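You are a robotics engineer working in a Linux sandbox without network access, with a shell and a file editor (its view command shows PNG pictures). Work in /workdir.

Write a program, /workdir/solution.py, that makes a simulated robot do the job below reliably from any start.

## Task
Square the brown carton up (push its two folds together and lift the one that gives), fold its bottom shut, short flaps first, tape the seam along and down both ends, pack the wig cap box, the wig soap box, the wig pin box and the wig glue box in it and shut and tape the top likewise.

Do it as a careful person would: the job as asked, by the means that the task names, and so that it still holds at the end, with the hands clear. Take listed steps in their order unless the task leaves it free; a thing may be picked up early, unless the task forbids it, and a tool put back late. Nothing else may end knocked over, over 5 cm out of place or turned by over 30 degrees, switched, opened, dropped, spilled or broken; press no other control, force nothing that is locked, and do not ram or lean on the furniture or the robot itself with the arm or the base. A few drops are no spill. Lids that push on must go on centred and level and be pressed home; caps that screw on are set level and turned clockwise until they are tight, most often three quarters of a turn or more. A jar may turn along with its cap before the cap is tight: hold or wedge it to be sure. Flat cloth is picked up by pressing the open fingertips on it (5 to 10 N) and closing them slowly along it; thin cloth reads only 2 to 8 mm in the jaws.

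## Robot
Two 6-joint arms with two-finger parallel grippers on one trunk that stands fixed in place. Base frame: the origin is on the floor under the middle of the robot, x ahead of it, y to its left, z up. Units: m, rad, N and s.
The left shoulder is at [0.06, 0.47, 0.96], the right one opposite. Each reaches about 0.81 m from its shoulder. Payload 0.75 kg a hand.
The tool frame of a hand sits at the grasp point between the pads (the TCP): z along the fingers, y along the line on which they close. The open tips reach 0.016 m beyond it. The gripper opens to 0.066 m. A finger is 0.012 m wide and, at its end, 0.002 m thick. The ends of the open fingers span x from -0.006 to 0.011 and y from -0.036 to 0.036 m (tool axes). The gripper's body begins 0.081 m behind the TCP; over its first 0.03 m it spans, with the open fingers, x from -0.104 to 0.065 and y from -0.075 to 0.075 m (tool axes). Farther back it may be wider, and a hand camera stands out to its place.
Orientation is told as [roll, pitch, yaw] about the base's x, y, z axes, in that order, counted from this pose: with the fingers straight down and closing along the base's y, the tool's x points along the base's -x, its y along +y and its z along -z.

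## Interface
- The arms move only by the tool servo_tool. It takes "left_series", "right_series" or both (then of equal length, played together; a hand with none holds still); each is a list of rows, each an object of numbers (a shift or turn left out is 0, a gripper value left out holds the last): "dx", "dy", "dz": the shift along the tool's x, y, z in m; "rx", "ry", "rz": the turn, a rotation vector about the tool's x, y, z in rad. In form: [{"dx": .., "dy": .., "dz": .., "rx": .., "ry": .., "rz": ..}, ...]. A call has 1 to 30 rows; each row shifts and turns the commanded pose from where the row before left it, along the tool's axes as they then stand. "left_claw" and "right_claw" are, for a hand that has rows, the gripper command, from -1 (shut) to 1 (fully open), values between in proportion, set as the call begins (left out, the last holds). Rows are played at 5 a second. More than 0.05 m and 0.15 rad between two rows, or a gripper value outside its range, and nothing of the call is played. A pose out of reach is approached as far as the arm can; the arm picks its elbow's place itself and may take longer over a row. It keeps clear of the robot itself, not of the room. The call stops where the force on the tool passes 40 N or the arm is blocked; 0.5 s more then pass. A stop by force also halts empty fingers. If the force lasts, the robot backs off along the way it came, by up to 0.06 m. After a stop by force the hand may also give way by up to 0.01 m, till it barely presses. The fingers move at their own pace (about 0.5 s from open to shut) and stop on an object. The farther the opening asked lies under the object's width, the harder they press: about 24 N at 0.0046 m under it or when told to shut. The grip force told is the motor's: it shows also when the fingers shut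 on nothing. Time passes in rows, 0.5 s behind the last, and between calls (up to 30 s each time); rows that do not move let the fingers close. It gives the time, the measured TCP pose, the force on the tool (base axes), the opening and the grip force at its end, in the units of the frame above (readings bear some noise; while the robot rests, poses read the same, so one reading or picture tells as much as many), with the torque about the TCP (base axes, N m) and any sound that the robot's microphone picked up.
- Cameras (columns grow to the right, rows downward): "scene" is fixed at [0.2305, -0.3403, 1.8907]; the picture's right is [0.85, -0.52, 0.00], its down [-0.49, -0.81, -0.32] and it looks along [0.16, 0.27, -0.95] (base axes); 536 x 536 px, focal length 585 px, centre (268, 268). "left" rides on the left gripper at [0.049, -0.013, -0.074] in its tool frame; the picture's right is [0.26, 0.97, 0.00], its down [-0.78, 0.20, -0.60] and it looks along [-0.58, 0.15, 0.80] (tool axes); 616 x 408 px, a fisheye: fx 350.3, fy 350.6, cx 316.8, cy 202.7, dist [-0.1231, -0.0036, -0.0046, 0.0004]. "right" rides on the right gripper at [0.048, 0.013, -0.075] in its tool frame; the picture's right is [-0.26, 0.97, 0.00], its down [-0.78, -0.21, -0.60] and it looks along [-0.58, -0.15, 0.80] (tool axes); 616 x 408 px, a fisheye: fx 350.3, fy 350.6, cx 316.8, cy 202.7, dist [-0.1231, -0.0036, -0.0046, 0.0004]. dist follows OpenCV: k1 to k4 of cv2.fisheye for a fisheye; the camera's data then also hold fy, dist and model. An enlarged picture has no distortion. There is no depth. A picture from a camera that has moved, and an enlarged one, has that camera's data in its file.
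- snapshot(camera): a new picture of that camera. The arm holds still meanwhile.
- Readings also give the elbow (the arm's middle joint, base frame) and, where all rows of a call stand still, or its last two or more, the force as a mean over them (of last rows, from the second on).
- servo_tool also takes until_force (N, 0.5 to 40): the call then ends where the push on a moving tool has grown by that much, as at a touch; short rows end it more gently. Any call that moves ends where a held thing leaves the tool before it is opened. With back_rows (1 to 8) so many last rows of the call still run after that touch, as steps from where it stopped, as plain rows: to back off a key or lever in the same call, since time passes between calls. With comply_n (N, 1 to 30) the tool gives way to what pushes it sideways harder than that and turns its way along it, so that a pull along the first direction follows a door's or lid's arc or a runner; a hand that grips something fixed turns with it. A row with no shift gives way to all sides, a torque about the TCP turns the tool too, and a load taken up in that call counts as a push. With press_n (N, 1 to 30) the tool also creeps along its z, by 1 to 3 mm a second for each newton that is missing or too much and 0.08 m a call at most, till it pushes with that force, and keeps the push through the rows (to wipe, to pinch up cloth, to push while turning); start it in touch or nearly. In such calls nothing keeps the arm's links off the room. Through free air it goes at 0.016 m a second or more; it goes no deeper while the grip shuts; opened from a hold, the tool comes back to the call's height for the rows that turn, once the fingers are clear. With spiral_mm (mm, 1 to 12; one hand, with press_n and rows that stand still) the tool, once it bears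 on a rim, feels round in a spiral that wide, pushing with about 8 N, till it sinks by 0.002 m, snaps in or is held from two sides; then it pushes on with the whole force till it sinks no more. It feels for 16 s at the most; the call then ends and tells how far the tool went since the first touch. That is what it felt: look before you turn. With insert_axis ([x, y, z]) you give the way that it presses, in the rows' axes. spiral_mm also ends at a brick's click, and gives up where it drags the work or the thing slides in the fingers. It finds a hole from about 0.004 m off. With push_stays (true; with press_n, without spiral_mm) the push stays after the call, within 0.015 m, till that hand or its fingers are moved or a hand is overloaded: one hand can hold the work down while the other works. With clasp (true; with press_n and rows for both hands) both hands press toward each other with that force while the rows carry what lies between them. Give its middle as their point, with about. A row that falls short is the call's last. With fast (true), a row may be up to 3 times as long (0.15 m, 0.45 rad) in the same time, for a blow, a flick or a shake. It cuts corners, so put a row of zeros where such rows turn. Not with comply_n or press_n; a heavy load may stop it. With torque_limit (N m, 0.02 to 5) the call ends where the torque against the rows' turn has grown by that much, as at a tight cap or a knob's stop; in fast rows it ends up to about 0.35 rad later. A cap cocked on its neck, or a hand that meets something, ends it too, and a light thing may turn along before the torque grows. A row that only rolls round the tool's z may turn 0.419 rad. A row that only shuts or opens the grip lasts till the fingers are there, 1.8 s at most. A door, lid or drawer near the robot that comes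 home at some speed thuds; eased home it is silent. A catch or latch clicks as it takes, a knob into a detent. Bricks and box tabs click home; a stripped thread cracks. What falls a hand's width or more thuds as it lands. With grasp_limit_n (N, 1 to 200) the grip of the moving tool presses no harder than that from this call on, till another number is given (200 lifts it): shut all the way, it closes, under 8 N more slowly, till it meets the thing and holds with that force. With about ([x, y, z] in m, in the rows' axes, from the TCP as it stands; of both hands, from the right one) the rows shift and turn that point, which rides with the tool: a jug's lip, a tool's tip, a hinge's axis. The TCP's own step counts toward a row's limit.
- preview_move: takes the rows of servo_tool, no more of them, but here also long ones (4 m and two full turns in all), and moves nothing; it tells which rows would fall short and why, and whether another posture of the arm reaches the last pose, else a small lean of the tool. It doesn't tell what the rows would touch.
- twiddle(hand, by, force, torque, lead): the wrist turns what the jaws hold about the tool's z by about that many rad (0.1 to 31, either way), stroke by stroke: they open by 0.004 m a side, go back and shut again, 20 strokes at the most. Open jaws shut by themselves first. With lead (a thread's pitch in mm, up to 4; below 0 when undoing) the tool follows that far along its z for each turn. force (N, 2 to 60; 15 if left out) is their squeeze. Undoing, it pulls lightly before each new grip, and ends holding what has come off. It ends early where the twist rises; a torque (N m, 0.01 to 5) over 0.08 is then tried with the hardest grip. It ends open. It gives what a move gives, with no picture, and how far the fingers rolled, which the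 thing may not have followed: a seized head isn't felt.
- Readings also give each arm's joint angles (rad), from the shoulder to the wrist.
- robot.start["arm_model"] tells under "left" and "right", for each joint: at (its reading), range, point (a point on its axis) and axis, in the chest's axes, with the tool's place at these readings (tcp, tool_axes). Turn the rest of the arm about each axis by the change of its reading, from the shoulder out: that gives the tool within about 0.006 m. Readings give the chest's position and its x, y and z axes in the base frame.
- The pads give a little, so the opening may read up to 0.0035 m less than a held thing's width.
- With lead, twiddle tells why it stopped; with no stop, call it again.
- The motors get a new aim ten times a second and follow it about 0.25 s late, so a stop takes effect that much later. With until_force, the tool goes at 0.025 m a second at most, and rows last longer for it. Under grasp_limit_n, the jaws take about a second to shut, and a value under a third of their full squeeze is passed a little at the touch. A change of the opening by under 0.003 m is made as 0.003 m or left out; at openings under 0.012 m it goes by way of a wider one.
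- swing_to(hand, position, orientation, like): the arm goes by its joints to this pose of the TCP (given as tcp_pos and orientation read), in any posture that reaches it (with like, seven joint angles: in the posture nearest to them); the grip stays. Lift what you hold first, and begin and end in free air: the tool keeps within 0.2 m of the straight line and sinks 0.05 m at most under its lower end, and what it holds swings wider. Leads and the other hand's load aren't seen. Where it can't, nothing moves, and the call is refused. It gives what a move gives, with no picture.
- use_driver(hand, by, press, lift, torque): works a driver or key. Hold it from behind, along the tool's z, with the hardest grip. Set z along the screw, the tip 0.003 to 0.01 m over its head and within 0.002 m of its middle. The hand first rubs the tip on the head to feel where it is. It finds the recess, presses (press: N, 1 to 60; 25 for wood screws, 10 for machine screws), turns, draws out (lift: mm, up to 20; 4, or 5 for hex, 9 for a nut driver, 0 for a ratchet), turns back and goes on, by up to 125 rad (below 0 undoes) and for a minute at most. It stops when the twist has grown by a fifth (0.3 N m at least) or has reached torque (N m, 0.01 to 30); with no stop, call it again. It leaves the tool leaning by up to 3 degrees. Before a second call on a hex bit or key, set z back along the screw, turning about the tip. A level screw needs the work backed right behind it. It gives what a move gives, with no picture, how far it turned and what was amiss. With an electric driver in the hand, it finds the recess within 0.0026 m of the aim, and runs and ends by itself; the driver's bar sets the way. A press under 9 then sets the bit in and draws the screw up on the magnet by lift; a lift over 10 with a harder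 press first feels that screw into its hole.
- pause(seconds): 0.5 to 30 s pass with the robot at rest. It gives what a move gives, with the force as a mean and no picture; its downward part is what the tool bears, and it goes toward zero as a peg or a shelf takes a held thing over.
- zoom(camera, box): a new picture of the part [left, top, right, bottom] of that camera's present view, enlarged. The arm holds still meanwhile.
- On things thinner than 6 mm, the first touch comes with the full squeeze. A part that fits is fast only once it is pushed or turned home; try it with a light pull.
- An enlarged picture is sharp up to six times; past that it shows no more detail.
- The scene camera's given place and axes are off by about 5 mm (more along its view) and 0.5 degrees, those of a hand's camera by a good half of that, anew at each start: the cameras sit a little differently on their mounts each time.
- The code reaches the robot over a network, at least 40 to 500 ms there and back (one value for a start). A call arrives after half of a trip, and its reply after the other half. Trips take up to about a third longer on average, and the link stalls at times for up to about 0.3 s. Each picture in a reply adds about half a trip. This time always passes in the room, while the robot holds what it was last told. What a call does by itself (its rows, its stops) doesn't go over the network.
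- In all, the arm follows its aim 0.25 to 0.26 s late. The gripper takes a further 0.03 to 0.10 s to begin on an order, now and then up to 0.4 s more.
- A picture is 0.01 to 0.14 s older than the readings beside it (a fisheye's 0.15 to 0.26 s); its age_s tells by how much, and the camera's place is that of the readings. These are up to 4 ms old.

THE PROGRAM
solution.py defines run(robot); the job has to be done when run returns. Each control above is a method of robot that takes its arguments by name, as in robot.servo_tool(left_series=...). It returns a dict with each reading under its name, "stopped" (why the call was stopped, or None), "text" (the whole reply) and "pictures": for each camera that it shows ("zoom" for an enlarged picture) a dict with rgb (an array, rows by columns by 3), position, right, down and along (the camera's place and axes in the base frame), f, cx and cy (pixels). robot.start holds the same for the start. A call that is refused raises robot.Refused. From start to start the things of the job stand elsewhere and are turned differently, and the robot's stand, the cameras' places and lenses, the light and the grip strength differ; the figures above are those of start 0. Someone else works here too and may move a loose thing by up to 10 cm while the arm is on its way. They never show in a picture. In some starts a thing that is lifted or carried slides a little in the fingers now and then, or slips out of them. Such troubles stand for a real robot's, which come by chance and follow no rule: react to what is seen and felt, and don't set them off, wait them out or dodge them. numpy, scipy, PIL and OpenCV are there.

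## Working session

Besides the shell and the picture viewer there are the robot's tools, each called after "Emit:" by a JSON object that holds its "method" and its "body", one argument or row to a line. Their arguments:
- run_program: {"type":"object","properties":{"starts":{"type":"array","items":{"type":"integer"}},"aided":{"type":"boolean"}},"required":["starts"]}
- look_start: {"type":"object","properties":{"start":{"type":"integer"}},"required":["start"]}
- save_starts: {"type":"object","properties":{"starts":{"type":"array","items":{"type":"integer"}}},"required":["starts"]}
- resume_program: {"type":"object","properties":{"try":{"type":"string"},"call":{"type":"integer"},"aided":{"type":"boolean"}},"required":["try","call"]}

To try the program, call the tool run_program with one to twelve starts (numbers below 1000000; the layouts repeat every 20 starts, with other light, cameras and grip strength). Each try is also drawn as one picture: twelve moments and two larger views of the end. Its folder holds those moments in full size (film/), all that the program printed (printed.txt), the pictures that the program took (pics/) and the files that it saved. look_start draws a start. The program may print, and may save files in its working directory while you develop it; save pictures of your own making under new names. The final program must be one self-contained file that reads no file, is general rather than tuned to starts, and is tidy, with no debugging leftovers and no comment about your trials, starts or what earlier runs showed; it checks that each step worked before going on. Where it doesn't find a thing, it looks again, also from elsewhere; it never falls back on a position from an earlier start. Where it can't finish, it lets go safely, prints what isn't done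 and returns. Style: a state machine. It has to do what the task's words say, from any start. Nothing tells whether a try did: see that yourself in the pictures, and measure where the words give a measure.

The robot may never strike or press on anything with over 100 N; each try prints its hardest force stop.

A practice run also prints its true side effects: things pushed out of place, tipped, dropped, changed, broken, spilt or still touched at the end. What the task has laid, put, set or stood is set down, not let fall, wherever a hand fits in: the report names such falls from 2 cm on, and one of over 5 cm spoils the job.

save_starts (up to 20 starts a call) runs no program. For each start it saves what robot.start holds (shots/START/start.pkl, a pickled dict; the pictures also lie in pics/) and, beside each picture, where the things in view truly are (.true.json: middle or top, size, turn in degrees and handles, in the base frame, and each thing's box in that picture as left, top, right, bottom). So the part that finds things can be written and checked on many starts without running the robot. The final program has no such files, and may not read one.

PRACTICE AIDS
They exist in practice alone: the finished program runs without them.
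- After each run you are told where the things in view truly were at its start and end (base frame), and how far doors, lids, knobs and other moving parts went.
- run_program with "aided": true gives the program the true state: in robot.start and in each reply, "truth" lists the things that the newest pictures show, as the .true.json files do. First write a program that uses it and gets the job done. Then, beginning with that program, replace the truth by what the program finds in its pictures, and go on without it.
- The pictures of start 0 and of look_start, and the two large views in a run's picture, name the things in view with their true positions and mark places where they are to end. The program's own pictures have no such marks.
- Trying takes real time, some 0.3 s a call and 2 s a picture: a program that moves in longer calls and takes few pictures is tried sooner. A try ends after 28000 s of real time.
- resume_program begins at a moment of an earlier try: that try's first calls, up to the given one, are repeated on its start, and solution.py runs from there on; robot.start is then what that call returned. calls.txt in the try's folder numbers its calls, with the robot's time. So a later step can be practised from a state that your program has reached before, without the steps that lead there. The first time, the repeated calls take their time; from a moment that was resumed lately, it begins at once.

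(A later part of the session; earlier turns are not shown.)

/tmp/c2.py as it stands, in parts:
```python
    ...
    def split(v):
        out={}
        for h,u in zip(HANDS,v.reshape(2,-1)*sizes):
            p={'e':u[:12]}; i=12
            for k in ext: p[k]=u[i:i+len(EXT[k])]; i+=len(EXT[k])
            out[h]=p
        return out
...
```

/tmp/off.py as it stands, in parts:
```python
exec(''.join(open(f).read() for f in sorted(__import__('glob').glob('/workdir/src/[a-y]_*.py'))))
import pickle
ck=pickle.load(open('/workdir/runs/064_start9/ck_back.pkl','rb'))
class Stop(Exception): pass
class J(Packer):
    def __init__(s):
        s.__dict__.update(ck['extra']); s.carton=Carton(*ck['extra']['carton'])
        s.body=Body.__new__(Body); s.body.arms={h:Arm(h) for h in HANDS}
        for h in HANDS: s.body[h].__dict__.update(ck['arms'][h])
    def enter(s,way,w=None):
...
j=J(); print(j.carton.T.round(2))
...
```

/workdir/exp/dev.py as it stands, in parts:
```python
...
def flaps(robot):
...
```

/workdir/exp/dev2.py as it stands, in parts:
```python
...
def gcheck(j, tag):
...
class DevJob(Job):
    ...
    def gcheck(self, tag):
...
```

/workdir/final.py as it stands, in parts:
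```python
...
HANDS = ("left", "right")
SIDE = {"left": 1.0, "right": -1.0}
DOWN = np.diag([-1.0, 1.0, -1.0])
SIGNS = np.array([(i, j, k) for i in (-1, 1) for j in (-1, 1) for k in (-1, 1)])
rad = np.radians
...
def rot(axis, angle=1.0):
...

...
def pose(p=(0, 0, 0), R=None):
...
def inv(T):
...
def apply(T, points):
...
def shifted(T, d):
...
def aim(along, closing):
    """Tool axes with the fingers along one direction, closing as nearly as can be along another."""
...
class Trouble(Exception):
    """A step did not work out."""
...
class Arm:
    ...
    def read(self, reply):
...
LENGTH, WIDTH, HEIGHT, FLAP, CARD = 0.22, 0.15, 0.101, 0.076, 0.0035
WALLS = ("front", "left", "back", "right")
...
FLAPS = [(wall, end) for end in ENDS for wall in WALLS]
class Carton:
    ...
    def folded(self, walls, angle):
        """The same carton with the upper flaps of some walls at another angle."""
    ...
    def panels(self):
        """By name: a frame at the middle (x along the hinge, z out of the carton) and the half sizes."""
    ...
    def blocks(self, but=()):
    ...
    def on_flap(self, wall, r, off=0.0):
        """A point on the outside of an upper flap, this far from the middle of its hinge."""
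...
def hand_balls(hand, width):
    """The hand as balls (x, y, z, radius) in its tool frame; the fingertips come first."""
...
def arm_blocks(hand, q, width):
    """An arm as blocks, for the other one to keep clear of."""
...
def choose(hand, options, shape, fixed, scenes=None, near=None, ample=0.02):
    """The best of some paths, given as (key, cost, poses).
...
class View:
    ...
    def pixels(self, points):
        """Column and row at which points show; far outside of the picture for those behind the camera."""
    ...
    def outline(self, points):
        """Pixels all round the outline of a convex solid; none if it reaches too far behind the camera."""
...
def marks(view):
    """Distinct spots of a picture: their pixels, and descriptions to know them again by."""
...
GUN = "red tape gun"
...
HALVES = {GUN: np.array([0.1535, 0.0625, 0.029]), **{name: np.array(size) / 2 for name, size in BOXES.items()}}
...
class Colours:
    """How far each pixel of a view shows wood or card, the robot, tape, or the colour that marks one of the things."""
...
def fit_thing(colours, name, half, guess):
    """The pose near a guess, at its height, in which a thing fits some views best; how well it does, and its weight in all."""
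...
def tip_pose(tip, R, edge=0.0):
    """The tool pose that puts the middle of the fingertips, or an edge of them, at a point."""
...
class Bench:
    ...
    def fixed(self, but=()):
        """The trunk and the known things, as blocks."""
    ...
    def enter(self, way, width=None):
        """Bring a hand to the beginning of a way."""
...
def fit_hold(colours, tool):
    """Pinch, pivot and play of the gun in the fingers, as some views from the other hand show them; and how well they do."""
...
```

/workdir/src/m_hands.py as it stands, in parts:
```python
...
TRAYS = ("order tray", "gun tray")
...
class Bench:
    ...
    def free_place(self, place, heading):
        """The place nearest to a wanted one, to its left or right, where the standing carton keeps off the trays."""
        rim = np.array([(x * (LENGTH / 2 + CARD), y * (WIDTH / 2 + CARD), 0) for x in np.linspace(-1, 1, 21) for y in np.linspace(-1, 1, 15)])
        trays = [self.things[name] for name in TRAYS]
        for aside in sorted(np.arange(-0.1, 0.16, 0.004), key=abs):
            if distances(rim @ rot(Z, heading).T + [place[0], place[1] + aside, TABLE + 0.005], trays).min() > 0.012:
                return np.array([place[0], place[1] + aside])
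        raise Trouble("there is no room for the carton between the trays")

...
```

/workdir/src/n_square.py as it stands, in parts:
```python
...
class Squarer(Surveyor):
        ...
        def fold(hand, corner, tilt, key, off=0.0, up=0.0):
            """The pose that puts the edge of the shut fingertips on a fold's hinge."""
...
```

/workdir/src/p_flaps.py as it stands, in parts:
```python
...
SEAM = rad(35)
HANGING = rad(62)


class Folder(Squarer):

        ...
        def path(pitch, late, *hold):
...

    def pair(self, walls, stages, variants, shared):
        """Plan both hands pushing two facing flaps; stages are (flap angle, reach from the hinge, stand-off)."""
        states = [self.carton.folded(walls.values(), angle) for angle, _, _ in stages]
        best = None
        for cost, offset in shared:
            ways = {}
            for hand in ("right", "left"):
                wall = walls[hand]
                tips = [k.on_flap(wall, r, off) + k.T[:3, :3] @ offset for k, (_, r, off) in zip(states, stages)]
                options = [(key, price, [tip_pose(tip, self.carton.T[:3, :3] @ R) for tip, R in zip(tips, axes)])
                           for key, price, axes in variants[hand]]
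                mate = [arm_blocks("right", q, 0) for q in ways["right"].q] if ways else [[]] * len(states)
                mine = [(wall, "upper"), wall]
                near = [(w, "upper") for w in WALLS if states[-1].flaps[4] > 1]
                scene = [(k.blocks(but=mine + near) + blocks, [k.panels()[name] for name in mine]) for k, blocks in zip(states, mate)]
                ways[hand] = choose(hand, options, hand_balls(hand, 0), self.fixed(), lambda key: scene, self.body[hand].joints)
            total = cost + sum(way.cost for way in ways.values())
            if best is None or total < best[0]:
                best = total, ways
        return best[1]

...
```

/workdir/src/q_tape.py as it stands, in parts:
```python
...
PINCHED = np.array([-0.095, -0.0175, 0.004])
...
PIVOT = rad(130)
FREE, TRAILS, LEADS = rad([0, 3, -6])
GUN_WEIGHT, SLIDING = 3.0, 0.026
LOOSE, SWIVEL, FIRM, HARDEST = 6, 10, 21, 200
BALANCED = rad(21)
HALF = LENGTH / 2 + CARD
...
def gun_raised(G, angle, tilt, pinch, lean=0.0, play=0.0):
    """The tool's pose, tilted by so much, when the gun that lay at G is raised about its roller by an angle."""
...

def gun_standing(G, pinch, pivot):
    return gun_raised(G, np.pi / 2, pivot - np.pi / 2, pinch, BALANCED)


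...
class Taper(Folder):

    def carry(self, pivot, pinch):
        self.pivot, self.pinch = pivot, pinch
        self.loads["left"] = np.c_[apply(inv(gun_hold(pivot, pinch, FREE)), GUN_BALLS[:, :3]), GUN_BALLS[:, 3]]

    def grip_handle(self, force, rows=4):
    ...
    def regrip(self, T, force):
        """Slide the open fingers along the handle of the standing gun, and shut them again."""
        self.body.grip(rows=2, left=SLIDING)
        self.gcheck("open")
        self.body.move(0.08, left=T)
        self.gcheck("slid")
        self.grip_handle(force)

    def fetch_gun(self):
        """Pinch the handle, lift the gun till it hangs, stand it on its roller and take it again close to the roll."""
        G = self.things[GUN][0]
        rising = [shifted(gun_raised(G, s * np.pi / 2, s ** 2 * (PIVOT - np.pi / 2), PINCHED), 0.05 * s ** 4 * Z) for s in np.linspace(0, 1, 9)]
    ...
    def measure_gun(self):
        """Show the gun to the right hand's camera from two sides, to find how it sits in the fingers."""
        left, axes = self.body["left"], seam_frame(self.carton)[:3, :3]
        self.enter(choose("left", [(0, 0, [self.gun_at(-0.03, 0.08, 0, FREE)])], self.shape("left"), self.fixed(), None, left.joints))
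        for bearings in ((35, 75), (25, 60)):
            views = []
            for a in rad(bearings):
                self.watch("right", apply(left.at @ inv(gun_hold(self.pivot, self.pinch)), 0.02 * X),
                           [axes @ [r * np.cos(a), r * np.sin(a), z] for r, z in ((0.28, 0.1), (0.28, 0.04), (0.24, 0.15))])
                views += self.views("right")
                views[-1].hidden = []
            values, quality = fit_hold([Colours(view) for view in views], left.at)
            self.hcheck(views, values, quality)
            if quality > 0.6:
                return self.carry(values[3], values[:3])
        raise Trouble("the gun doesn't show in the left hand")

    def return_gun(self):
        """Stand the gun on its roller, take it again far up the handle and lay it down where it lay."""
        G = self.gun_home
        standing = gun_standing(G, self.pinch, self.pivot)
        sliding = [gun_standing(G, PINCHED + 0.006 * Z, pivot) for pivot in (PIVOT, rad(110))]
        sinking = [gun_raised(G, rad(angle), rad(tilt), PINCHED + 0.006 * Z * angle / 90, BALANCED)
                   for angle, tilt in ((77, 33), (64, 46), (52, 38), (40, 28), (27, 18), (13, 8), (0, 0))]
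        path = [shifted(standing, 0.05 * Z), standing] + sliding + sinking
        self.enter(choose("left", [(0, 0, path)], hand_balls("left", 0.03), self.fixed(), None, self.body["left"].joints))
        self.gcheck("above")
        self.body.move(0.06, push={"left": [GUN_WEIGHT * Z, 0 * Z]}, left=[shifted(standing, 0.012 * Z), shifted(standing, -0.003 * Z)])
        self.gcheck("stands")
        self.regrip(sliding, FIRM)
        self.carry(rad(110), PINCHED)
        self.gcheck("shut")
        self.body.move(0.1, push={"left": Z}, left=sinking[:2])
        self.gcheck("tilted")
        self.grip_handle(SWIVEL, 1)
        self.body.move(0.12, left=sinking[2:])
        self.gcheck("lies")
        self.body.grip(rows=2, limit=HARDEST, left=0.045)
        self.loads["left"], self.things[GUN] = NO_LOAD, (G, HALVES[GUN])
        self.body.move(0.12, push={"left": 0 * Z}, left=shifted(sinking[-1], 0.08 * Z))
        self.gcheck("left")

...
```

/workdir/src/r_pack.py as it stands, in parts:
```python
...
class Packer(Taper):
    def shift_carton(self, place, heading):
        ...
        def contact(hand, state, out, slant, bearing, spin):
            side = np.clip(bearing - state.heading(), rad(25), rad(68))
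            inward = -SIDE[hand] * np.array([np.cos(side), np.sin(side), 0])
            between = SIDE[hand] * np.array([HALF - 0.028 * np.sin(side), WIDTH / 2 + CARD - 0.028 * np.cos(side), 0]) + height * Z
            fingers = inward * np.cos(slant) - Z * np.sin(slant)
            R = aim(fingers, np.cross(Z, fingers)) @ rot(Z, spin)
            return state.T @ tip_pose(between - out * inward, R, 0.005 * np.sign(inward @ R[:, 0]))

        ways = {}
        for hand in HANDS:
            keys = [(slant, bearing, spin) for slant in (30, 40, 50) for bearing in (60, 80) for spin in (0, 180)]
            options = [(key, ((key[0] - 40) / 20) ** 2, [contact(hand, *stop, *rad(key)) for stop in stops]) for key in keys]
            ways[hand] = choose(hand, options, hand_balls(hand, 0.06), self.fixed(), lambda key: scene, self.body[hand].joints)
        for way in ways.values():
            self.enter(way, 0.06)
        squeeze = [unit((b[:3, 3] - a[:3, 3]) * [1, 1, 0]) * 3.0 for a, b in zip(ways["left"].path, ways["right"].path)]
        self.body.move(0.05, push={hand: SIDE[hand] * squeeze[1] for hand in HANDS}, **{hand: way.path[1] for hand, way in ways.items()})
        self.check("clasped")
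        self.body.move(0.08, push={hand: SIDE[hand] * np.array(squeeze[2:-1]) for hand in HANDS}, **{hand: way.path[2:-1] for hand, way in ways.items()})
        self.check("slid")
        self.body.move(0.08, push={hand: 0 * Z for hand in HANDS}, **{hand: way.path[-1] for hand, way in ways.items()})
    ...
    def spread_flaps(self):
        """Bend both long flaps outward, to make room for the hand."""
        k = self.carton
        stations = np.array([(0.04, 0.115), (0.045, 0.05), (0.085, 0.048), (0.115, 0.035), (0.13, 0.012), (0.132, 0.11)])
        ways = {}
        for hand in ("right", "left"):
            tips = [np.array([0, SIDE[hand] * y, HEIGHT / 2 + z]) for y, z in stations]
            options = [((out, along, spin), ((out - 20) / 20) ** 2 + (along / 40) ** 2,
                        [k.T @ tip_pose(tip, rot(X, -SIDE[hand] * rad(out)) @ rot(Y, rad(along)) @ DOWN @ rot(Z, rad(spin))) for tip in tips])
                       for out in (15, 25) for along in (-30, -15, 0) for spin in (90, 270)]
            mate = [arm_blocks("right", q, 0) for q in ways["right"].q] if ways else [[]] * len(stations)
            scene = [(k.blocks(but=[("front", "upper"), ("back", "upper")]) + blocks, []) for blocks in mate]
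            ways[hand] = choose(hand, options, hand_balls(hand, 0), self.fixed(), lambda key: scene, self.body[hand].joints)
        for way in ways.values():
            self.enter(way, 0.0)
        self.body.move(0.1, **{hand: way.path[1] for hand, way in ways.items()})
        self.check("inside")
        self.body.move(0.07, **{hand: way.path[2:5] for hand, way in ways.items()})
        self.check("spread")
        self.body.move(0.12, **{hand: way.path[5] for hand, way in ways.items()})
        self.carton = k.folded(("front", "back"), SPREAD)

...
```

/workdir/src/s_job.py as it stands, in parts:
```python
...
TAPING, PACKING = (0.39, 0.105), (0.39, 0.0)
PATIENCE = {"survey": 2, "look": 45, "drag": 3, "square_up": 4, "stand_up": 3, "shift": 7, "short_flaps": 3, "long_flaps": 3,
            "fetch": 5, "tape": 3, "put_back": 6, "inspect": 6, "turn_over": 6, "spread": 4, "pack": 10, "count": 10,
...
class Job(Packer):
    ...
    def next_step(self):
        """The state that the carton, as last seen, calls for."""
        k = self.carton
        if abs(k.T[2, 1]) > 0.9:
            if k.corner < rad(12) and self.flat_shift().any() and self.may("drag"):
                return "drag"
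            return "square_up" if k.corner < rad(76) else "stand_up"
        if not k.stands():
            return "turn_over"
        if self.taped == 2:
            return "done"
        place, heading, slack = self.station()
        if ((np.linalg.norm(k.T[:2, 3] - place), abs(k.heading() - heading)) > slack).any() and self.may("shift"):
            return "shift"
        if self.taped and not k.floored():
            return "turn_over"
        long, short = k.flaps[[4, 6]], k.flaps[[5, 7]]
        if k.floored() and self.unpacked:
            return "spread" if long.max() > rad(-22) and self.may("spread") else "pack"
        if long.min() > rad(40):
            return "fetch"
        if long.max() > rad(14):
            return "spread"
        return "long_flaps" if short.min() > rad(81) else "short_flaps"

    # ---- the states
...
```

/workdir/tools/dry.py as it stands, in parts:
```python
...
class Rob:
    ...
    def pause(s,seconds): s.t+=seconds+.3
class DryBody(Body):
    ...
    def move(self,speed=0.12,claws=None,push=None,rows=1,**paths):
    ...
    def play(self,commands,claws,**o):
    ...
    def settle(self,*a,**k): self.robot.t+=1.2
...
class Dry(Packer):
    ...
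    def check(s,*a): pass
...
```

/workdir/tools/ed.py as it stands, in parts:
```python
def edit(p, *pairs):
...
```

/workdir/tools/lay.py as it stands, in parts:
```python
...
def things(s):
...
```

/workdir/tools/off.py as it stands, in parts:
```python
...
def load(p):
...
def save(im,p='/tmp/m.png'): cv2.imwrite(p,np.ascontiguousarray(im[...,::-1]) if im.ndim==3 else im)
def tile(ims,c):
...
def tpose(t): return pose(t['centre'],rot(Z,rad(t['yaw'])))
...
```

```bash
cd /workdir
ls runs/093_start13/v_*glue* runs/093_start2/v_*glue* | head -8; cat tools/vw.py; cat tools/off.py
```

```text
runs/093_start13/v_381_glue.pkl
runs/093_start13/v_385_glue.pkl
runs/093_start13/v_390_glue.pkl
runs/093_start13/v_403_glue.pkl
runs/093_start13/v_409_glue.pkl
runs/093_start13/v_413_glue.pkl
runs/093_start13/v_417_glue.pkl
runs/093_start13/v_424_glue.pkl
# vw.py RUN_startN dumpglob... [env C cols, S scale] -> /tmp/m.png
import os; exec(open('/workdir/tools/off.py').read())
ims=[]
for g in sys.argv[2:]:
    r,g=(g.split(':') if ':' in g else (sys.argv[1],g))
    for f in sorted(glob.glob('/workdir/runs/%s/v_%s*.pkl'%(r,g))):
        for v in load(f)['views']: ims.append(v.rgb)
m=tile(ims,int(os.environ.get('C',2))); s=float(os.environ.get('S',1)); save(cv2.resize(m,None,fx=s,fy=s,interpolation=cv2.INTER_AREA))
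# offline access to the sources and to dumped views
import sys,glob,pickle,time
exec(''.join(open(f).read() for f in sorted(glob.glob('/workdir/src/[a-y]_*.py'))))
np.set_printoptions(precision=3,suppress=True,linewidth=200)
def load(p):
    d=pickle.load(open(p,'rb')); vs=[]
    for s in d['views']:
        v=View.__new__(View); v.errors=d['errors'][s['hand']]; v.__dict__.update(s); vs.append(v)
    d['views']=vs; d['truth']={k.replace('brown carton ',''):t for k,t in d['truth'].items()}; return d
def save(im,p='/tmp/m.png'): cv2.imwrite(p,np.ascontiguousarray(im[...,::-1]) if im.ndim==3 else im)
def tile(ims,c):
    ims=list(ims)+[np.zeros_like(ims[0])]*(-len(ims)%c); return np.vstack([np.hstack(ims[i:i+c]) for i in range(0,len(ims),c)])
def draw(v,blocks,col=(0,255,0),im=None):
    im=v.rgb.copy() if im is None else im; p,s=rims(blocks,v.T[:3,3]); ok=in_sight(p,v.T[:3,3],blocks)
    for a in v.pixels(p[ok]): cv2.circle(im,tuple(int(x*8) for x in a),6,col,-1,cv2.LINE_AA,3)
    return im
def kdiff(a,b):
    return '%s az %.1f co %.1f fl %s'%(((a.T[:3,3]-b.T[:3,3])*1000).round(1),np.degrees(wrap(np.arctan2(a.T[1,0],a.T[0,0])-np.arctan2(b.T[1,0],b.T[0,0]))),np.degrees(a.corner-b.corner),np.degrees(a.flaps-b.flaps)[4:].round())
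def cal(s):
    f=(glob.glob('/workdir/keep/d*/%d_v_cal.pkl'%s)+glob.glob('/workdir/keep/cal_%d.pkl'%s))[0]; d=load(f)
    G={h:white_balance([v for v in d['views'] if v.hand==h]) for h in HANDS}
    for v in d['views']: v.gains=G[v.hand]
    return d
def tpose(t): return pose(t['centre'],rot(Z,rad(t['yaw'])))
def tdiff(a,b,period=360): return '%s %.1f'%(((a[:3,3]-b[:3,3])*1000).round(1),np.degrees(wrap(np.arctan2(a[1,0],a[0,0])-np.arctan2(b[1,0],b[0,0]),rad(period))))
```

```bash
cd /workdir && cat > /tmp/a.py <<'EOF'
exec(open('/workdir/tools/off.py').read())
ims=[]
for f in ['093_start13/v_403_glue','093_start2/'+sorted(x.split('/')[-1][:-4] for x in glob.glob('/workdir/runs/093_start2/v_57*_glue.pkl'))[0]]:
    d=load('/workdir/runs/%s.pkl'%f); v=d['views'][0]; c=Colours(v)
    t=d['truth']['wig glue box']; T=tpose(t)
    im=v.rgb.copy(); ring=v.outline(apply(T,SIGNS*HALVES['wig glue box'])); cv2.polylines(im,[ring.astype(np.int32)],True,(0,255,0))
    m=np.dstack([c.marks['wig glue box'],c.orange,c.dark])*255
    ims+=[im,m.astype(np.uint8)]
    p=v.pixels(T[:3,3]+0.015*Z).astype(int); print(f,p,v.rgb[p[1]-3:p[1]+4:3,p[0]-6:p[0]+7:6].reshape(-1,3).tolist(),v.gains)
save(tile(ims,2))
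EOF
python3 /tmp/a.py
```

```text
093_start13/v_403_glue [283 148] [[188, 163, 139], [180, 153, 127], [200, 182, 161], [217, 194, 147], [204, 183, 150], [222, 193, 159], [250, 246, 174], [247, 243, 173], [243, 225, 154]] [1.    0.959 0.912]
093_start2/v_571_glue [289 134] [[235, 213, 175], [247, 233, 184], [242, 224, 164], [229, 208, 187], [246, 231, 209], [215, 190, 162], [232, 213, 193], [249, 234, 216], [225, 201, 176]] [1.03  1.    0.966]
```

View /tmp/m.png

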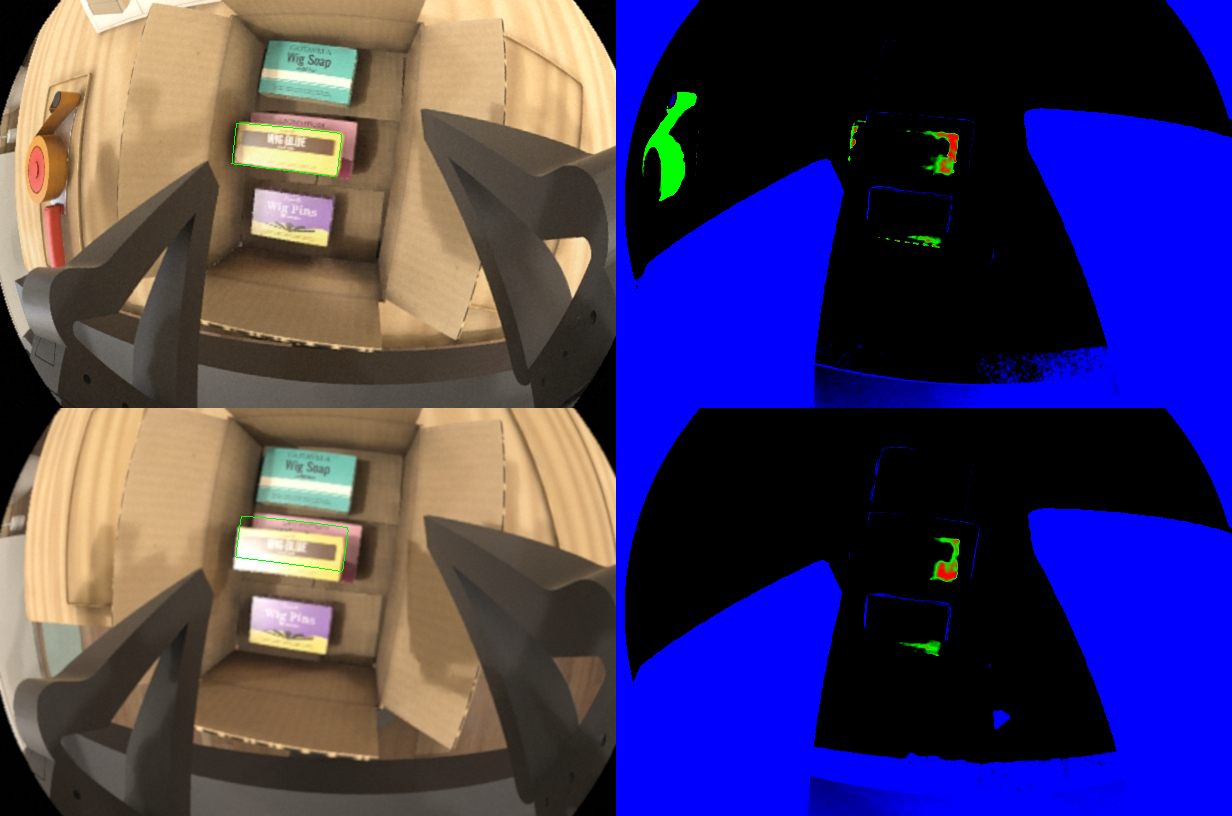

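```bash
cd /workdir && cat tools/ed.py && cat > /tmp/e.py <<'EOF'
exec(open('/workdir/tools/ed.py').read())
p='/workdir/src/p_flaps.py'
s=open(p).read()
i=s.index("    def pair(self, walls")
s=s[:i]+'''    def fold(self, walls, stages, holds, offsets, forces, seconds):
        """Push two facing flaps through stages (angle, reach from the hinge), a hand at each, and keep them there for a while.

        A fresh crease gives way all at once, so the two are first broken in turn, the other hand bearing close to its hinge.
        """
        k = self.carton
        bent = {hand: k.flaps[FLAPS.index((wall, "upper"))] for hand, wall in walls.items()}
        courses = {}
        for hand, breaking in zip(sorted(HANDS, key=lambda hand: -max(bent[hand], rad(15))), BREAKING):
            wide = 0.032 + 0.06 * np.sin(max(0, -bent[hand]))
            courses[hand] = np.array([(0, 0.105, wide + 0.01), (*breaking[0], wide)] + [(*stage, 0.002) for stage in breaking + stages])
        states = [k.folded([walls[hand] for hand in HANDS], rad(angles)) for angles in zip(*(courses[hand][:, 0] for hand in HANDS))]

        def plan(hand, offset, mate):
            wall = walls[hand]
            tips = [state.on_flap(wall, r, off) + k.T[:3, :3] @ offset for state, (_, r, off) in zip(states, courses[hand])]
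            options = [(key, cost, [tip_pose(tip, k.T[:3, :3] @ R) for tip, R in zip(tips, axes)]) for key, cost, axes in holds(hand, courses[hand][:, 0])]
            mine, under = [(wall, "upper"), wall], [(w, "upper") for w in WALLS if wall in ("front", "back")]
            others = [arm_blocks("right", q, 0) for q in mate.q] if mate else [[]] * len(states)
            scene = [(state.blocks(but=mine + under) + blocks, [state.panels()[name] for name in mine]) for state, blocks in zip(states, others)]
            return choose(hand, options, hand_balls(hand, 0), self.fixed(), lambda key: scene, self.body[hand].joints)

        plans = []
        for offset in offsets:
            right = plan("right", offset, None)
            plans.append((right, plan("left", offset, right), (np.linalg.norm(offset) / 0.04) ** 2))
        ways = min(plans, key=lambda plan: plan[0].cost + plan[1].cost + plan[2])[:2]
        for way in ways:
            self.enter(way, 0.0)

        def run(speed, stretch, force=None):
            push = {hand: [-force(a) * state.panels()[wall, "upper"][0][:3, 2] for state, a in zip(states[stretch], rad(courses[hand][stretch, 0]))]
                    for hand, wall in walls.items() if force}
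            self.body.move(speed, push=push, **{way.hand: way.path[stretch] for way in ways})
            self.check(str(stretch))

        broken = 2 + len(BREAKING[0])
        run(0.1, slice(1, 3))
        run(0.06, slice(3, broken), lambda angle: forces[0] / np.cos(angle))
        run(0.07, slice(broken, None), lambda angle: forces[1])
        if stages[-1][0] > 120:
            self.body.settle(*HANDS, within=0.004, tries=1)
            self.check("settled")
        self.robot.pause(seconds=seconds)
        self.check("held")
        away = {hand: 0.045 * Z + 0.03 * k.panels()[wall][0][:3, 2] for hand, wall in walls.items()}
        self.body.move(0.12, push={hand: 0 * Z for hand in HANDS},
                       **{way.hand: way.path[-2:broken - 1:-1] + [shifted(way.path[broken], away[way.hand])] for way in ways})

    def fold_short(self, deepest, seconds):
        """Push both short flaps far past level and keep them there, so that they spring back to about level."""
        def holds(hand, angles):
            return [((first, tilt, flip), ((35 - first) / 15) ** 2,
                     [rot(X, rad(tilt)) @ aim(-Z * np.cos(a) - SIDE[hand] * X * np.sin(a), flip * X)
                      for a in np.interp(angles, [0, 90, 130, 160], rad([first, 0.57 * first, 0.23 * first, -2]))])
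                    for first in (35, 20) for tilt in (-36, -28, -20, -10, 0, 10, 20, 28, 36) for flip in (1, -1)]

        stages = tuple((angle, np.interp(angle, [90, 130], [0.055, 0.044])) for angle in (45, 62, 80, 100, 120, 136, deepest))
        self.fold({"left": "left", "right": "right"}, stages, holds, np.outer((-0.04, -0.02, 0, 0.02, 0.04), Y), (4.0, 3.0), seconds)
        self.carton = self.carton.folded(("left", "right"), rad(92))

    def fold_long(self):
        """Push both long flaps down flat; let go, they stand like a low roof."""
        def holds(hand, angles):
            return [((out, along, spin), (along / 60) ** 2,
                     [rot(X, -SIDE[hand] * rad(out + extra)) @ rot(Y, rad(along)) @ DOWN @ rot(Z, rad(spin))
                      for extra in np.interp(angles, [0, 90], [15, 0])])
                    for out in (0, 12, 24, 36) for along in (-40, -20, 0, 20, 40) for spin in (0, 90, 180, 270)]

        stages = tuple((angle, 0.056) for angle in (45, 60, 75, 93))
        self.fold({"left": "back", "right": "front"}, stages, holds, np.outer((-0.04, 0), X), (5.0, 3.5), 3)
        self.carton = self.carton.folded(("front", "back"), rad(52))
'''
s=s.replace('''HANGING = rad(62)
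''','''HANGING = rad(62)
BREAKING = (((0, 0.062), (18, 0.062), (35, 0.054), (35, 0.026), (35, 0.026), (35, 0.026)),
            ((0, 0.034), (0, 0.034), (0, 0.034), (0, 0.062), (18, 0.062), (35, 0.054)))
''')
open(p,'w').write(s)
edit('/workdir/src/r_pack.py',
('''        stations = np.array([(0.04, 0.115), (0.045, 0.05), (0.085, 0.048), (0.115, 0.035), (0.13, 0.012), (0.132, 0.11)])
        ways = {}
        for hand in ("right", "left"):
''','''        ways = {}
        for hand, angle in (("right", k.flaps[4]), ("left", k.flaps[6])):
            inside = np.minimum((WIDTH / 2 - FLAP * np.sin(angle) - 0.014, FLAP * np.cos(max(angle, 0)) - 0.014), (0.045, 0.05))
            stations = np.array([(inside[0] - 0.005, 0.115), inside, (0.085, 0.048), (0.115, 0.035), (0.13, 0.012), (0.132, 0.11)])
'''))
edit('/workdir/src/s_job.py',
('''        if long.max() > rad(14):
            return "spread"
        return "long_flaps" if short.min() > rad(81) else "short_flaps"
''','''        if short.min() > rad(81) and self.visits["long_flaps", self.taped] <= self.visits["short_flaps", self.taped]:
            return "long_flaps"
        return "spread" if long.max() > rad(14) else "short_flaps"
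'''),('"long_flaps": 3','"long_flaps": 4'))
EOF
python3 /tmp/e.py; cat tools/dry.py | head -120; cat tools/dryall.sh
```

```text
def edit(p, *pairs):
    p='/workdir/'+p; s=open(p).read()
    for a,b in pairs:
        assert s.count(a)==1,(p,a,s.count(a))
        s=s.replace(a,b)
    open(p,'w').write(s)
def cut(p, a, b, new):
    """replace from a up to (not including) b; b None = end"""
    p='/workdir/'+p; s=open(p).read(); assert s.count(a)==1,(p,a,s.count(a))
    i=s.index(a); j=len(s) if b is None else s.index(b,i+1)
    open(p,'w').write(s[:i]+new+s[j:])
# offline dry run of the motion plan: dry.py LAYOUT... ; V=1 for all notes
import sys,glob,pickle,time,os
exec(''.join(open(f).read() for f in sorted(glob.glob('/workdir/src/[a-r]_*.py'))))
np.set_printoptions(precision=3,suppress=True,linewidth=200)
LAY=pickle.load(open('/workdir/tools/layouts.pkl','rb')); V=int(os.environ.get('V',0))
MOUNT={h:pose([0.049,-0.013*SIDE[h],-0.074],Rotation.from_matrix(np.column_stack([[0.26*SIDE[h],0.97,0],[-0.78,0.205*SIDE[h],-0.6],[-0.58,0.15*SIDE[h],0.8]])).as_matrix()) for h in HANDS}
class Rob:
    class Refused(Exception): pass
    t=0
    def pause(s,seconds): s.t+=seconds+.3
class DryBody(Body):
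    def swing(self,hand,T,like=None):
        a=self[hand]; q=inverse(hand,T,a.joints if like is None else like)
        self.robot.t+=1+np.abs(q-a.joints).max()/0.9
        self.J.seen(hand,np.linspace(a.joints,q,12),'swing')
        a.at,a.joints=T,q; a.restart(T)
    def move(self,speed=0.12,claws=None,push=None,rows=1,**paths):
        self.tr={h:[] for h in HANDS}
        Body.move(self,speed,claws,push,rows,**paths)
    def play(self,commands,claws,**o):
        n=len(next(iter(commands.values()))); self.robot.t+=0.2*n+0.8*(1+(n-1)//30)
        for h in commands:
            a=self[h]; a.at,a.joints=a.goal,a.q
            if h in claws: a.width=max(claws[h],self.J.between.get(h,0))
            if TR[h]: self.J.seen(h,np.array(TR[h]),'move'); TR[h].clear()
    def settle(self,*a,**k): self.robot.t+=1.2
    def touch(self,hand,way,most,first=0,**k):
        self.robot.t+=4; return shifted(self[hand].goal,way*0.012)
TR={h:[] for h in HANDS}
_cf=Arm.command_for
def cf(self,T):
    r=_cf(self,T); TR[self.hand].append(self.q); return r
Arm.command_for=cf
def leaflet(a,b):
    a,b=np.r_[a,TABLE],np.r_[b,TABLE]; u=unit(a-b); n=np.cross(u,Z); up=n*0.5+Z*0.866
    return pose((a+b)/2+0.1485*up,np.column_stack([u,up,np.cross(u,up)])),np.array([.21,.1485,.004])
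class Dry(Packer):
    def __init__(s,n):
        s.between={}; L=LAY[n]; r=Rob(); r.start=L['start']; s.robot=r; s.body=DryBody(r); s.body.J=s; s.L=L
        s.things={k:(pose(c,rot(Z,rad(y))),np.array(z)/2) for k,(c,y,z) in L['things'].items()}
        s.things['leaflet']=leaflet(*L['leaf']); s.loads={h:np.zeros((0,4)) for h in HANDS}
        s.carton=Carton(pose(L['c']+[0,-.075,.0035],LYING),rad(1.5)); s.lines=[]; s.low={}; s.maybe=[]; s.fumbled=set()
        s.mounts={h:MOUNT[h] for h in HANDS}
        for h in HANDS: s.body.swing(h,s.body[h].at)
        for h in HANDS: TR[h].clear()
    def seen(s,h,Q,how):
        T=np.array([forward(h,q) for q in Q]); sh=s.shape(h)
        for name,b in list(s.things.items())+[('trunk',TRUNK[0])]:
            if name in TRAYS: continue
            g=gaps(h,Q,T,sh,parts(name,*b)).min(); s.low[h[0]+':'+name]=min(s.low.get(h[0]+':'+name,1),g)
        g=gaps(h,Q[-1:],T[-1:],sh,s.arm(other(h))).min(); s.low['arms']=min(s.low.get('arms',1),g)
        s.low[h[0]+':elbow']=min(s.low.get(h[0]+':elbow',1),(Q[:,2].min()-STRETCHED)/10)
    def note(s,*w):
        if V: print('     ',*w)
        if w[0]=='travel': s.lines.append(('t'+w[1][0],w[2]))
        elif w[0] in HANDS: s.lines.append((w[0][0].upper(),float(w[2].split()[1]))); s.keys=getattr(s,'keys',[])+[(w[1],w[2].split()[3])]
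    def check(s,*a): pass
    gcheck=bcheck=check
    def stays(s,*a): return True
    def grip_handle(s,*a): s.body['left'].width=0.0217
    def views(s,*h): return []
    def step(s,name,*a):
        s.lines=[]; s.low={}; t0=time.process_time(); r0=s.robot.t; err=''
        try: getattr(s,name)(*a)
        except Trouble as e: err='FAIL '+str(e)
        bad=['%s %.0f'%x for x in s.lines if x[1]>(12 if x[0][0]!='t' else 9)]+['%s %.0f'%(k,v*1000) for k,v in s.low.items() if v<0.004 and not (name=='fetch_gun' and 'trunk' in k) and not (name=='pick_box' and 'wig' in k)]
        if V or bad or err: print('  %-13s %3.0fs cpu %.1f'%(name+(a[0][3:7] if name.endswith('_box') else ''),s.robot.t-r0,time.process_time()-t0),'; '.join(bad),err)
        if err: raise Trouble(err)
exec(open('/workdir/tools/seq.py').read())
if __name__=='__main__':
    for n in map(int,sys.argv[1:] or range(20)):
        j=Dry(n); print('layout',n,j.L['c'][:2]); t0=time.process_time()
        try: sequence(j)
        except Trouble: pass
        print('  total %.0f s, cpu %.0f'%(j.robot.t,time.process_time()-t0))
cd /workdir; (python3 tools/dry.py 0 1 2 3 4 5 6 7 8 9 > /tmp/d1.txt 2>&1 & python3 tools/dry.py 10 11 12 13 14 15 16 17 18 19 > /tmp/d2.txt 2>&1; wait); cat /tmp/d1.txt /tmp/d2.txt | grep -v total | sed 's/ cpu [0-9.]*//; s/  */ /g' | cut -c1-150Traceback (most recent call last):
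  File "/tmp/e.py", line 84, in <module>
    edit('/workdir/src/r_pack.py',
    ~~~~^^^^^^^^^^^^^^^^^^^^^^^^^^
    ('''        stations = np.array([(0.04, 0.115), (0.045, 0.05), (0.085, 0.048), (0.115, 0.035), (0.13, 0.012), (0.132, 0.11)])
    ^^^^^^^^^^^^^^^^^^^^^^^^^^^^^^^^^^^^^^^^^^^^^^^^^^^^^^^^^^^^^^^^^^^^^^^^^^^^^^^^^^^^^^^^^^^^^^^^^^^^^^^^^^^^^^^^^^^^^^^^^^^^^
    ...<5 lines>...
                stations = np.array([(inside[0] - 0.005, 0.115), inside, (0.085, 0.048), (0.115, 0.035), (0.13, 0.012), (0.132, 0.11)])
                ^^^^^^^^^^^^^^^^^^^^^^^^^^^^^^^^^^^^^^^^^^^^^^^^^^^^^^^^^^^^^^^^^^^^^^^^^^^^^^^^^^^^^^^^^^^^^^^^^^^^^^^^^^^^^^^^^^^^^^^
    '''))
    ^^^^^
  File "<string>", line 2, in edit
FileNotFoundError: [Errno 2] No such file or directory: '/workdir//workdir/src/r_pack.py'
```

```bash
cd /workdir && cat > /tmp/e.py <<'EOF'
exec(open('/workdir/tools/ed.py').read())
edit('src/r_pack.py',
('''        stations = np.array([(0.04, 0.115), (0.045, 0.05), (0.085, 0.048), (0.115, 0.035), (0.13, 0.012), (0.132, 0.11)])
        ways = {}
        for hand in ("right", "left"):
''','''        ways = {}
        for hand, angle in (("right", k.flaps[4]), ("left", k.flaps[6])):
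            inside = np.minimum((WIDTH / 2 - FLAP * np.sin(angle) - 0.014, FLAP * np.cos(max(angle, 0)) - 0.014), (0.045, 0.05))
            stations = np.array([(inside[0] - 0.005, 0.115), inside, (0.085, 0.048), (0.115, 0.035), (0.13, 0.012), (0.132, 0.11)])
'''))
edit('src/s_job.py',
('''        if long.max() > rad(14):
            return "spread"
        return "long_flaps" if short.min() > rad(81) else "short_flaps"
''','''        if short.min() > rad(81) and self.visits["long_flaps", self.taped] <= self.visits["short_flaps", self.taped]:
            return "long_flaps"
        return "spread" if long.max() > rad(14) else "short_flaps"
'''),('"long_flaps": 3','"long_flaps": 4'))
edit('src/m_hands.py',
('''where the standing carton keeps off the trays."""''','''where the standing carton keeps off the trays and off a hand at the gun."""'''),
('''        trays = [self.things[name] for name in TRAYS]
''','''        taken = [self.things[name] for name in TRAYS] + [(self.gun_home @ pose(PINCHED), np.array([0.03, 0.082, 0.05]))]
'''),('TABLE + 0.005], trays).min()','TABLE + 0.005], taken).min()'))
edit('src/q_tape.py',
('''BALANCED = rad(21)''','''BALANCED = rad(21.3)'''),
('''def gun_standing(G, pinch, pivot):
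    return gun_raised(G, np.pi / 2, pivot - np.pi / 2, pinch, BALANCED)
''','''def gun_standing(G, pinch, pivot, play=0.0):
    return gun_raised(G, np.pi / 2, pivot - np.pi / 2, pinch, BALANCED, play)
'''),
('''    def carry(self, pivot, pinch):
        self.pivot, self.pinch = pivot, pinch
''','''    def carry(self, pivot, pinch, play=FREE):
        self.pivot, self.pinch, self.play = pivot, pinch, play
'''),
('''        self.gcheck("slid")
        self.grip_handle(force)
''','''        self.gcheck("slid")
        jammed = abs(self.body["left"].width - SLIDING) > 0.0012
        self.grip_handle(force)
        if jammed:
            raise Trouble("the handle has jammed in the fingers")
'''),
('return self.carry(values[3], values[:3])','return self.carry(values[3], values[:3], values[4])'),
('''        standing = gun_standing(G, self.pinch, self.pivot)
        sliding = [gun_standing(G, PINCHED + 0.006 * Z, pivot) for pivot in (PIVOT, rad(110))]
''','''        standing = gun_standing(G, self.pinch, self.pivot, 0.8 * self.play)
        sliding = [gun_standing(G, PINCHED + 0.006 * Z, pivot) for pivot in (PIVOT, rad(110))]
'''))
EOF
python3 /tmp/e.py; cat tools/seq.py
```

```text
fit_hold=lambda c,t:(np.r_[CHOKED,PIVOT,0],1)
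class _V: pass
Dry.views=lambda s,*h:[_V()]; Colours=lambda v:v
Dry.hcheck=Dry.check
def sequence(j):
    tape=j.free_place([0.39,0.105],SEAM); pk=j.free_place([0.39,0.0],0)
    def look(p=PARKED): j.step("park","left",p); j.step("park","right",p)
    def step(*a): j.step(*a); look()
    d=j.flat_shift(); print('  tape',tape,'pack',pk,'drag',d[:2]); look()
    if d.any(): step('drag_flat')
    step("square",0)
    j.between={h:0.003 for h in HANDS}; step('turn_up',tape); j.between={}
    def shut(deep):
        step('fold_short',deep,8); step('fold_long')
        j.gun_home=j.things[GUN][0]; j.step('watch','left',j.gun_home[:3,3],OVERHEAD['left']*1.2)
        j.step('fetch_gun'); j.step('measure_gun'); j.step('lay_tape'); j.step('measure_gun'); j.step('return_gun')
        j.step('watch','left',j.gun_home[:3,3],OVERHEAD['left']*1.2); look(FACING_ENDS)
    shut(157)
    step('tip_over',tape+[0.01,0]); step('tip_over',tape+[0.01,0])
    step('shift_carton',pk,rad(0)); step('spread_flaps')
    for name in BOXES:
        j.step('watch','right',j.things[name][0][:3,3],OVERHEAD['right']); j.between={'right':BOXES[name][1]}
        j.step('pick_box',name); j.step('stow_box',name); j.between={}
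        j.step('watch','right',j.carton.T[:3,3],[(0, -0.04, 0.3), (-0.03, -0.07, 0.3), (0, -0.1, 0.28)])
    look(); step('shift_carton',tape,SEAM)
    shut(146)
```

```bash
cd /workdir && sed -i 's/^    tape=j.free_place/    j.gun_home=j.things[GUN][0]; tape=j.free_place/' tools/seq.py && (bash tools/dryall.sh > /tmp/dry.txt 2>&1; cat /tmp/dry.txt)
```

```text
layout 0 [0.5 0.165]
 tape [0.39 0.105] pack [0.39 0. ] drag [-0.08 -0.033]
 park 9s l:trunk 3 
 spread_flaps 15s arms -0 
layout 1 [0.35 0.165]
 tape [0.39 0.105] pack [0.39 0. ] drag [ 0.055 -0.051]
 return_gun 17s l:trunk -15 
 park 9s l:trunk 3 
 spread_flaps 15s arms -0 
 return_gun 17s l:trunk -15 
layout 2 [0.5 0.065]
 tape [0.39 0.065] pack [0.39 0. ] drag [-0.095 -0.03 ]
 turn_up 19s r:trunk 4 
 spread_flaps 15s arms -0 
layout 3 [0.5 0.265]
 tape [0.39 0.129] pack [0.39 0.08] drag [-0.095 0.015]
 park 9s tl 10; l:trunk 2 
 stow_box cap 11s R 18 
 stow_box soa 14s R 15 
 stow_box pin 13s R 21 
layout 4 [0.45 0.215]
 tape [0.39 0.105] pack [0.39 0.004] drag [-0.045 -0.006]
 park 9s l:trunk 3 
 spread_flaps 15s arms -0 
layout 5 [0.45 0.165]
 tape [0.39 0.105] pack [0.39 0. ] drag [-0.045 -0.033]
 park 9s l:trunk 3 
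 spread_flaps 15s arms -0 
layout 6 [0.35 0.265]
 tape [0.39 0.109] pack [0.39 0.06] drag [ 0.04 -0.006]
 return_gun 17s l:trunk -7 
 park 9s l:trunk 3 
 spread_flaps 15s arms -0 
 stow_box pin 12s R 13 
 return_gun 17s l:trunk -7 
layout 7 [0.45 0.165]
 tape [0.39 0.105] pack [0.39 0. ] drag [-0.035 -0.033]
 park 9s l:trunk 3 
 spread_flaps 15s arms -0 
layout 8 [0.45 0.215]
 tape [0.39 0.105] pack [0.39 0. ] drag [-0.045 -0.003]
 park 9s l:trunk 3 
 spread_flaps 15s arms -0 
layout 9 [0.4 0.165]
 tape [0.39 0.105] pack [0.39 0. ] drag [ 0. -0.]
 park 9s l:trunk 3 
 spread_flaps 15s arms -0 
layout 10 [0.35 0.165]
 tape [0.39 0.105] pack [0.39 0. ] drag [0.055 0.012]
 square 48s l:red tape gun 2 
 return_gun 17s l:trunk -15 
 park 9s l:trunk 3 
 spread_flaps 15s arms -0 
 return_gun 17s l:trunk -15 
layout 11 [0.5 0.215]
 tape [0.39 0.105] pack [0.39 0. ] drag [-0.08 -0.027]
 park 9s l:trunk 3 
 spread_flaps 15s arms -0 
layout 12 [0.4 0.165]
 tape [0.39 0.105] pack [0.39 0. ] drag [ 0. -0.]
 park 9s l:trunk 3 
 spread_flaps 15s arms -0 
layout 13 [0.35 0.165]
 tape [0.39 0.105] pack [0.39 0. ] drag [ 0.075 -0.033]
 square 47s l:red tape gun 2 
 return_gun 17s l:trunk -15 
 park 9s l:trunk 3 
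 spread_flaps 15s arms -0 
 return_gun 17s l:trunk -15 
layout 14 [0.5 0.115]
 tape [0.39 0.105] pack [0.39 0. ] drag [-0.095 0.009]
 park 9s l:trunk 3 
 spread_flaps 15s arms -0 
layout 15 [0.5 0.115]
 tape [0.39 0.105] pack [0.39 0. ] drag [-0.095 -0.033]
 park 9s l:trunk 3 
 spread_flaps 15s arms -0 
layout 16 [0.4 0.215]
 tape [0.39 0.105] pack [0.39 0.012] drag [ 0. -0.]
 park 9s l:trunk 3 
 spread_flaps 15s arms -0 
layout 17 [0.35 0.165]
 tape [0.39 0.105] pack [0.39 0. ] drag [ 0.065 -0.054]
 return_gun 17s l:trunk -13 
 park 9s l:trunk 3 
 spread_flaps 15s arms -0 
 return_gun 17s l:trunk -13 
layout 18 [0.5 0.115]
 tape [0.39 0.105] pack [0.39 0. ] drag [-0.095 0.015]
 park 9s l:trunk 3 
 spread_flaps 15s arms -0 
layout 19 [0.35 0.165]
 tape [0.39 0.105] pack [0.39 0. ] drag [ 0.055 -0.021]
 return_gun 17s l:trunk -15 
 park 9s l:trunk 3 
 spread_flaps 15s arms -0 
 return_gun 17s l:trunk -15 
```

```bash
cd /workdir && cat > /tmp/a.py <<'EOF'
exec(open('/workdir/tools/off.py').read())
import re
fs=sorted(glob.glob('/workdir/runs/09[23]_start*/v_*_tape.pkl'))
data=[]
for f in fs:
    d=load(f); t=d['truth'][GUN]
    if t.get('tilt',0)>10: continue
    v=d['views'][0]; close=v.T[2,3]<0.92
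    data.append((f.split('/')[-2][4:]+':'+f.split('_')[-2],close,[Colours(v)],tpose(t),d['T']))
print(len(data))
def model(end,tail=-153.5):
    c,h=(end+tail)/2,(end-tail)/2
    return np.concatenate([SIGNS*half for half in ((h,7,13),(h-3,10,13),(h-3,7,16))])/1000+[c/1000,-0.0175,0]
for end in (-33.5,-27,-20,-14):
    HANDLE=model(end); last=None; rows=[]; qs=[]
    for name,close,c,T,T0 in data:
        F,q,w=fit_thing(c,GUN,HALVES[GUN],T if not close or last is None else last)
        if close and last is not None: 
            e=apply(inv(last),apply(F,PINCHED))-PINCHED; rows.append('%s %.0f,%.0f q%.2f'%(name[5:],e[0]*1000,e[1]*1000,q))
        else: last=F; qs.append((q,(F[0,3]-T[0,3])*1000))
    print(end,'far q %.2f dx %.1f'%tuple(np.mean(qs,0)),' | '.join(rows))
EOF
python3 /tmp/a.py
```

```text
37
-33.5 far q 0.91 dx -1.5 0:149 14,1 q0.62 | 0:168 15,1 q0.62 | 0:187 10,1 q0.62 | 0:206 14,1 q0.61 | 0:225 14,0 q0.62 | 13:154 12,1 q0.73 | 2:151 -3,1 q0.68 | 2:172 11,2 q0.72 | 2:192 5,2 q0.71 | 2:304 0,2 q0.70
-27 far q 0.91 dx -1.4 0:149 8,1 q0.61 | 0:168 12,1 q0.61 | 0:187 7,1 q0.62 | 0:206 8,1 q0.61 | 0:225 7,0 q0.61 | 13:154 6,1 q0.72 | 2:151 -3,1 q0.69 | 2:172 5,2 q0.72 | 2:192 1,2 q0.72 | 2:304 -3,2 q0.71
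-20 far q 0.91 dx -2.0 0:149 6,1 q0.60 | 0:168 2,1 q0.59 | 0:187 -1,1 q0.61 | 0:206 -1,1 q0.60 | 0:225 0,1 q0.60 | 13:154 -1,1 q0.71 | 2:151 -3,1 q0.69 | 2:172 -3,2 q0.72 | 2:192 -3,2 q0.73 | 2:304 -2,2 q0.71
-14 far q 0.88 dx -2.2 0:149 -1,1 q0.60 | 0:168 -2,1 q0.58 | 0:187 -2,1 q0.60 | 0:206 -2,1 q0.59 | 0:225 -2,1 q0.60 | 13:154 -2,1 q0.71 | 2:151 -3,1 q0.69 | 2:172 -4,2 q0.72 | 2:192 -5,2 q0.72 | 2:304 -5,2 q0.72
```

```bash
cd /workdir && cat > /tmp/a.py <<'EOF'
exec(open('/workdir/tools/off.py').read())
fs=sorted(glob.glob('/workdir/runs/09[23]_start*/v_*_held.pkl'))
def model(end,tail=-153.5):
    c,h=(end+tail)/2,(end-tail)/2
    return np.concatenate([SIGNS*half for half in ((h,7,13),(h-3,10,13),(h-3,7,16))])/1000+[c/1000,-0.0175,0]
for f in fs:
    d=load(f); c=[Colours(v) for v in d['views']]; out=[]
    for end in (-33.5,-19):
        HANDLE=model(end); v,q=fit_hold(c,d['tool']); out.append('%s %s q%.2f'%((v[:3]*1000).round(),np.degrees(v[3:]).round(1),q))
    print(f[-28:-9],*out)
EOF
python3 /tmp/a.py; grep -h "] held" runs/093_start13/log.txt runs/093_start2/log.txt | sed 's/.*| gun//' | cut -c1-50
```

```text
s/092_start13/v_219 [-46. -17.   6.] [131.2  -0. ] q0.91 [-44. -17.   5.] [130.9  -0.4] q0.91
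s/092_start13/v_259 [-50. -18.   6.] [128.9  -1.6] q0.92 [-49. -18.   6.] [128.4  -2. ] q0.89
ns/092_start9/v_176 [-43. -20.  15.] [132.    0.1] q0.89 [-42. -20.  15.] [131.6  -0.3] q0.89
ns/092_start9/v_214 [-44. -21.  16.] [135.3   0.5] q0.88 [-42. -21.  16.] [134.9   0.1] q0.88
ns/092_start9/v_281 [-42. -20.  11.] [131.1  -0. ] q0.90 [-40. -20.  11.] [130.8  -0.5] q0.89
ns/092_start9/v_318 [-41. -20.  10.] [130.6  -1.6] q0.91 [-40. -20.   9.] [130.4  -1.8] q0.91
ns/092_start9/v_372 [-45. -21.  14.] [131.   -0.2] q0.90 [-44. -21.  14.] [130.8  -0.7] q0.90
ns/092_start9/v_409 [-45. -20.  12.] [134.7   0.3] q0.91 [-44. -19.  12.] [134.6  -0.2] q0.91
ns/092_start9/v_476 [-45. -21.  15.] [131.3   0.6] q0.89 [-43. -21.  15.] [131.    0.2] q0.88
ns/092_start9/v_488 [-45. -21.  14.] [131.4   0.6] q0.86 [-43. -21.  14.] [130.8   0. ] q0.86
s/093_start13/v_177 [-49. -18.  11.] [129.8  -0.3] q0.91 [-47. -17.  11.] [129.5  -0.6] q0.90
s/093_start13/v_216 [-59. -18.  12.] [127.5  -2.4] q0.91 [-58. -18.  13.] [126.7  -2.7] q0.89
ns/093_start2/v_216 [-47. -17.  12.] [131.4   0.2] q0.88 [-46. -17.  12.] [131.2   0.1] q0.88
ns/093_start2/v_255 [-49. -17.  13.] [131.2  -3.1] q0.88 [-48. -17.  13.] [130.8  -3.4] q0.88
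ns/093_start2/v_325 [-48. -15.  13.] [132.6   0.1] q0.86 [-46. -15.  13.] [131.7  -0.5] q0.86
ns/093_start2/v_364 [-50. -16.  14.] [130.2  -2.8] q0.88 [-48. -16.  14.] [130.   -3.2] q0.87
  [87 t175] held L m 1,-3,7 w0 R m 2,-1,1 w0 | tru
  [121 t268] held L m 0,-2,-1 w0 R m 1,0,-2 w0 | t
  [137 t305] held L m 0,4,3 w0 R m 12,-6,4 w0 | tr
 pinch -50,-18,14 pivot 128 play -0.9 roller -24,5
 pinch -60,-17,15 pivot 126 play -2.5 roller -20,8
  [85 t147] held L m 2,-1,8 w0 R m 1,-1,1 w0 | tru
  [118 t249] held L m -1,-2,-2 w0 R m -1,0,-1 w0 |
  [134 t281] held L m -1,4,2 w0 R m 14,-8,3 w0 | t
 pinch -48,-22,6 pivot 130 play 0.3 roller -33,3,6
 pinch -50,-23,4 pivot 129 play -2.9 roller -25,14
 pinch -47,-22,5 pivot 130 play -0.8 roller -31,6,
 pinch -49,-22,4 pivot 129 play -3.1 roller -27,18
```

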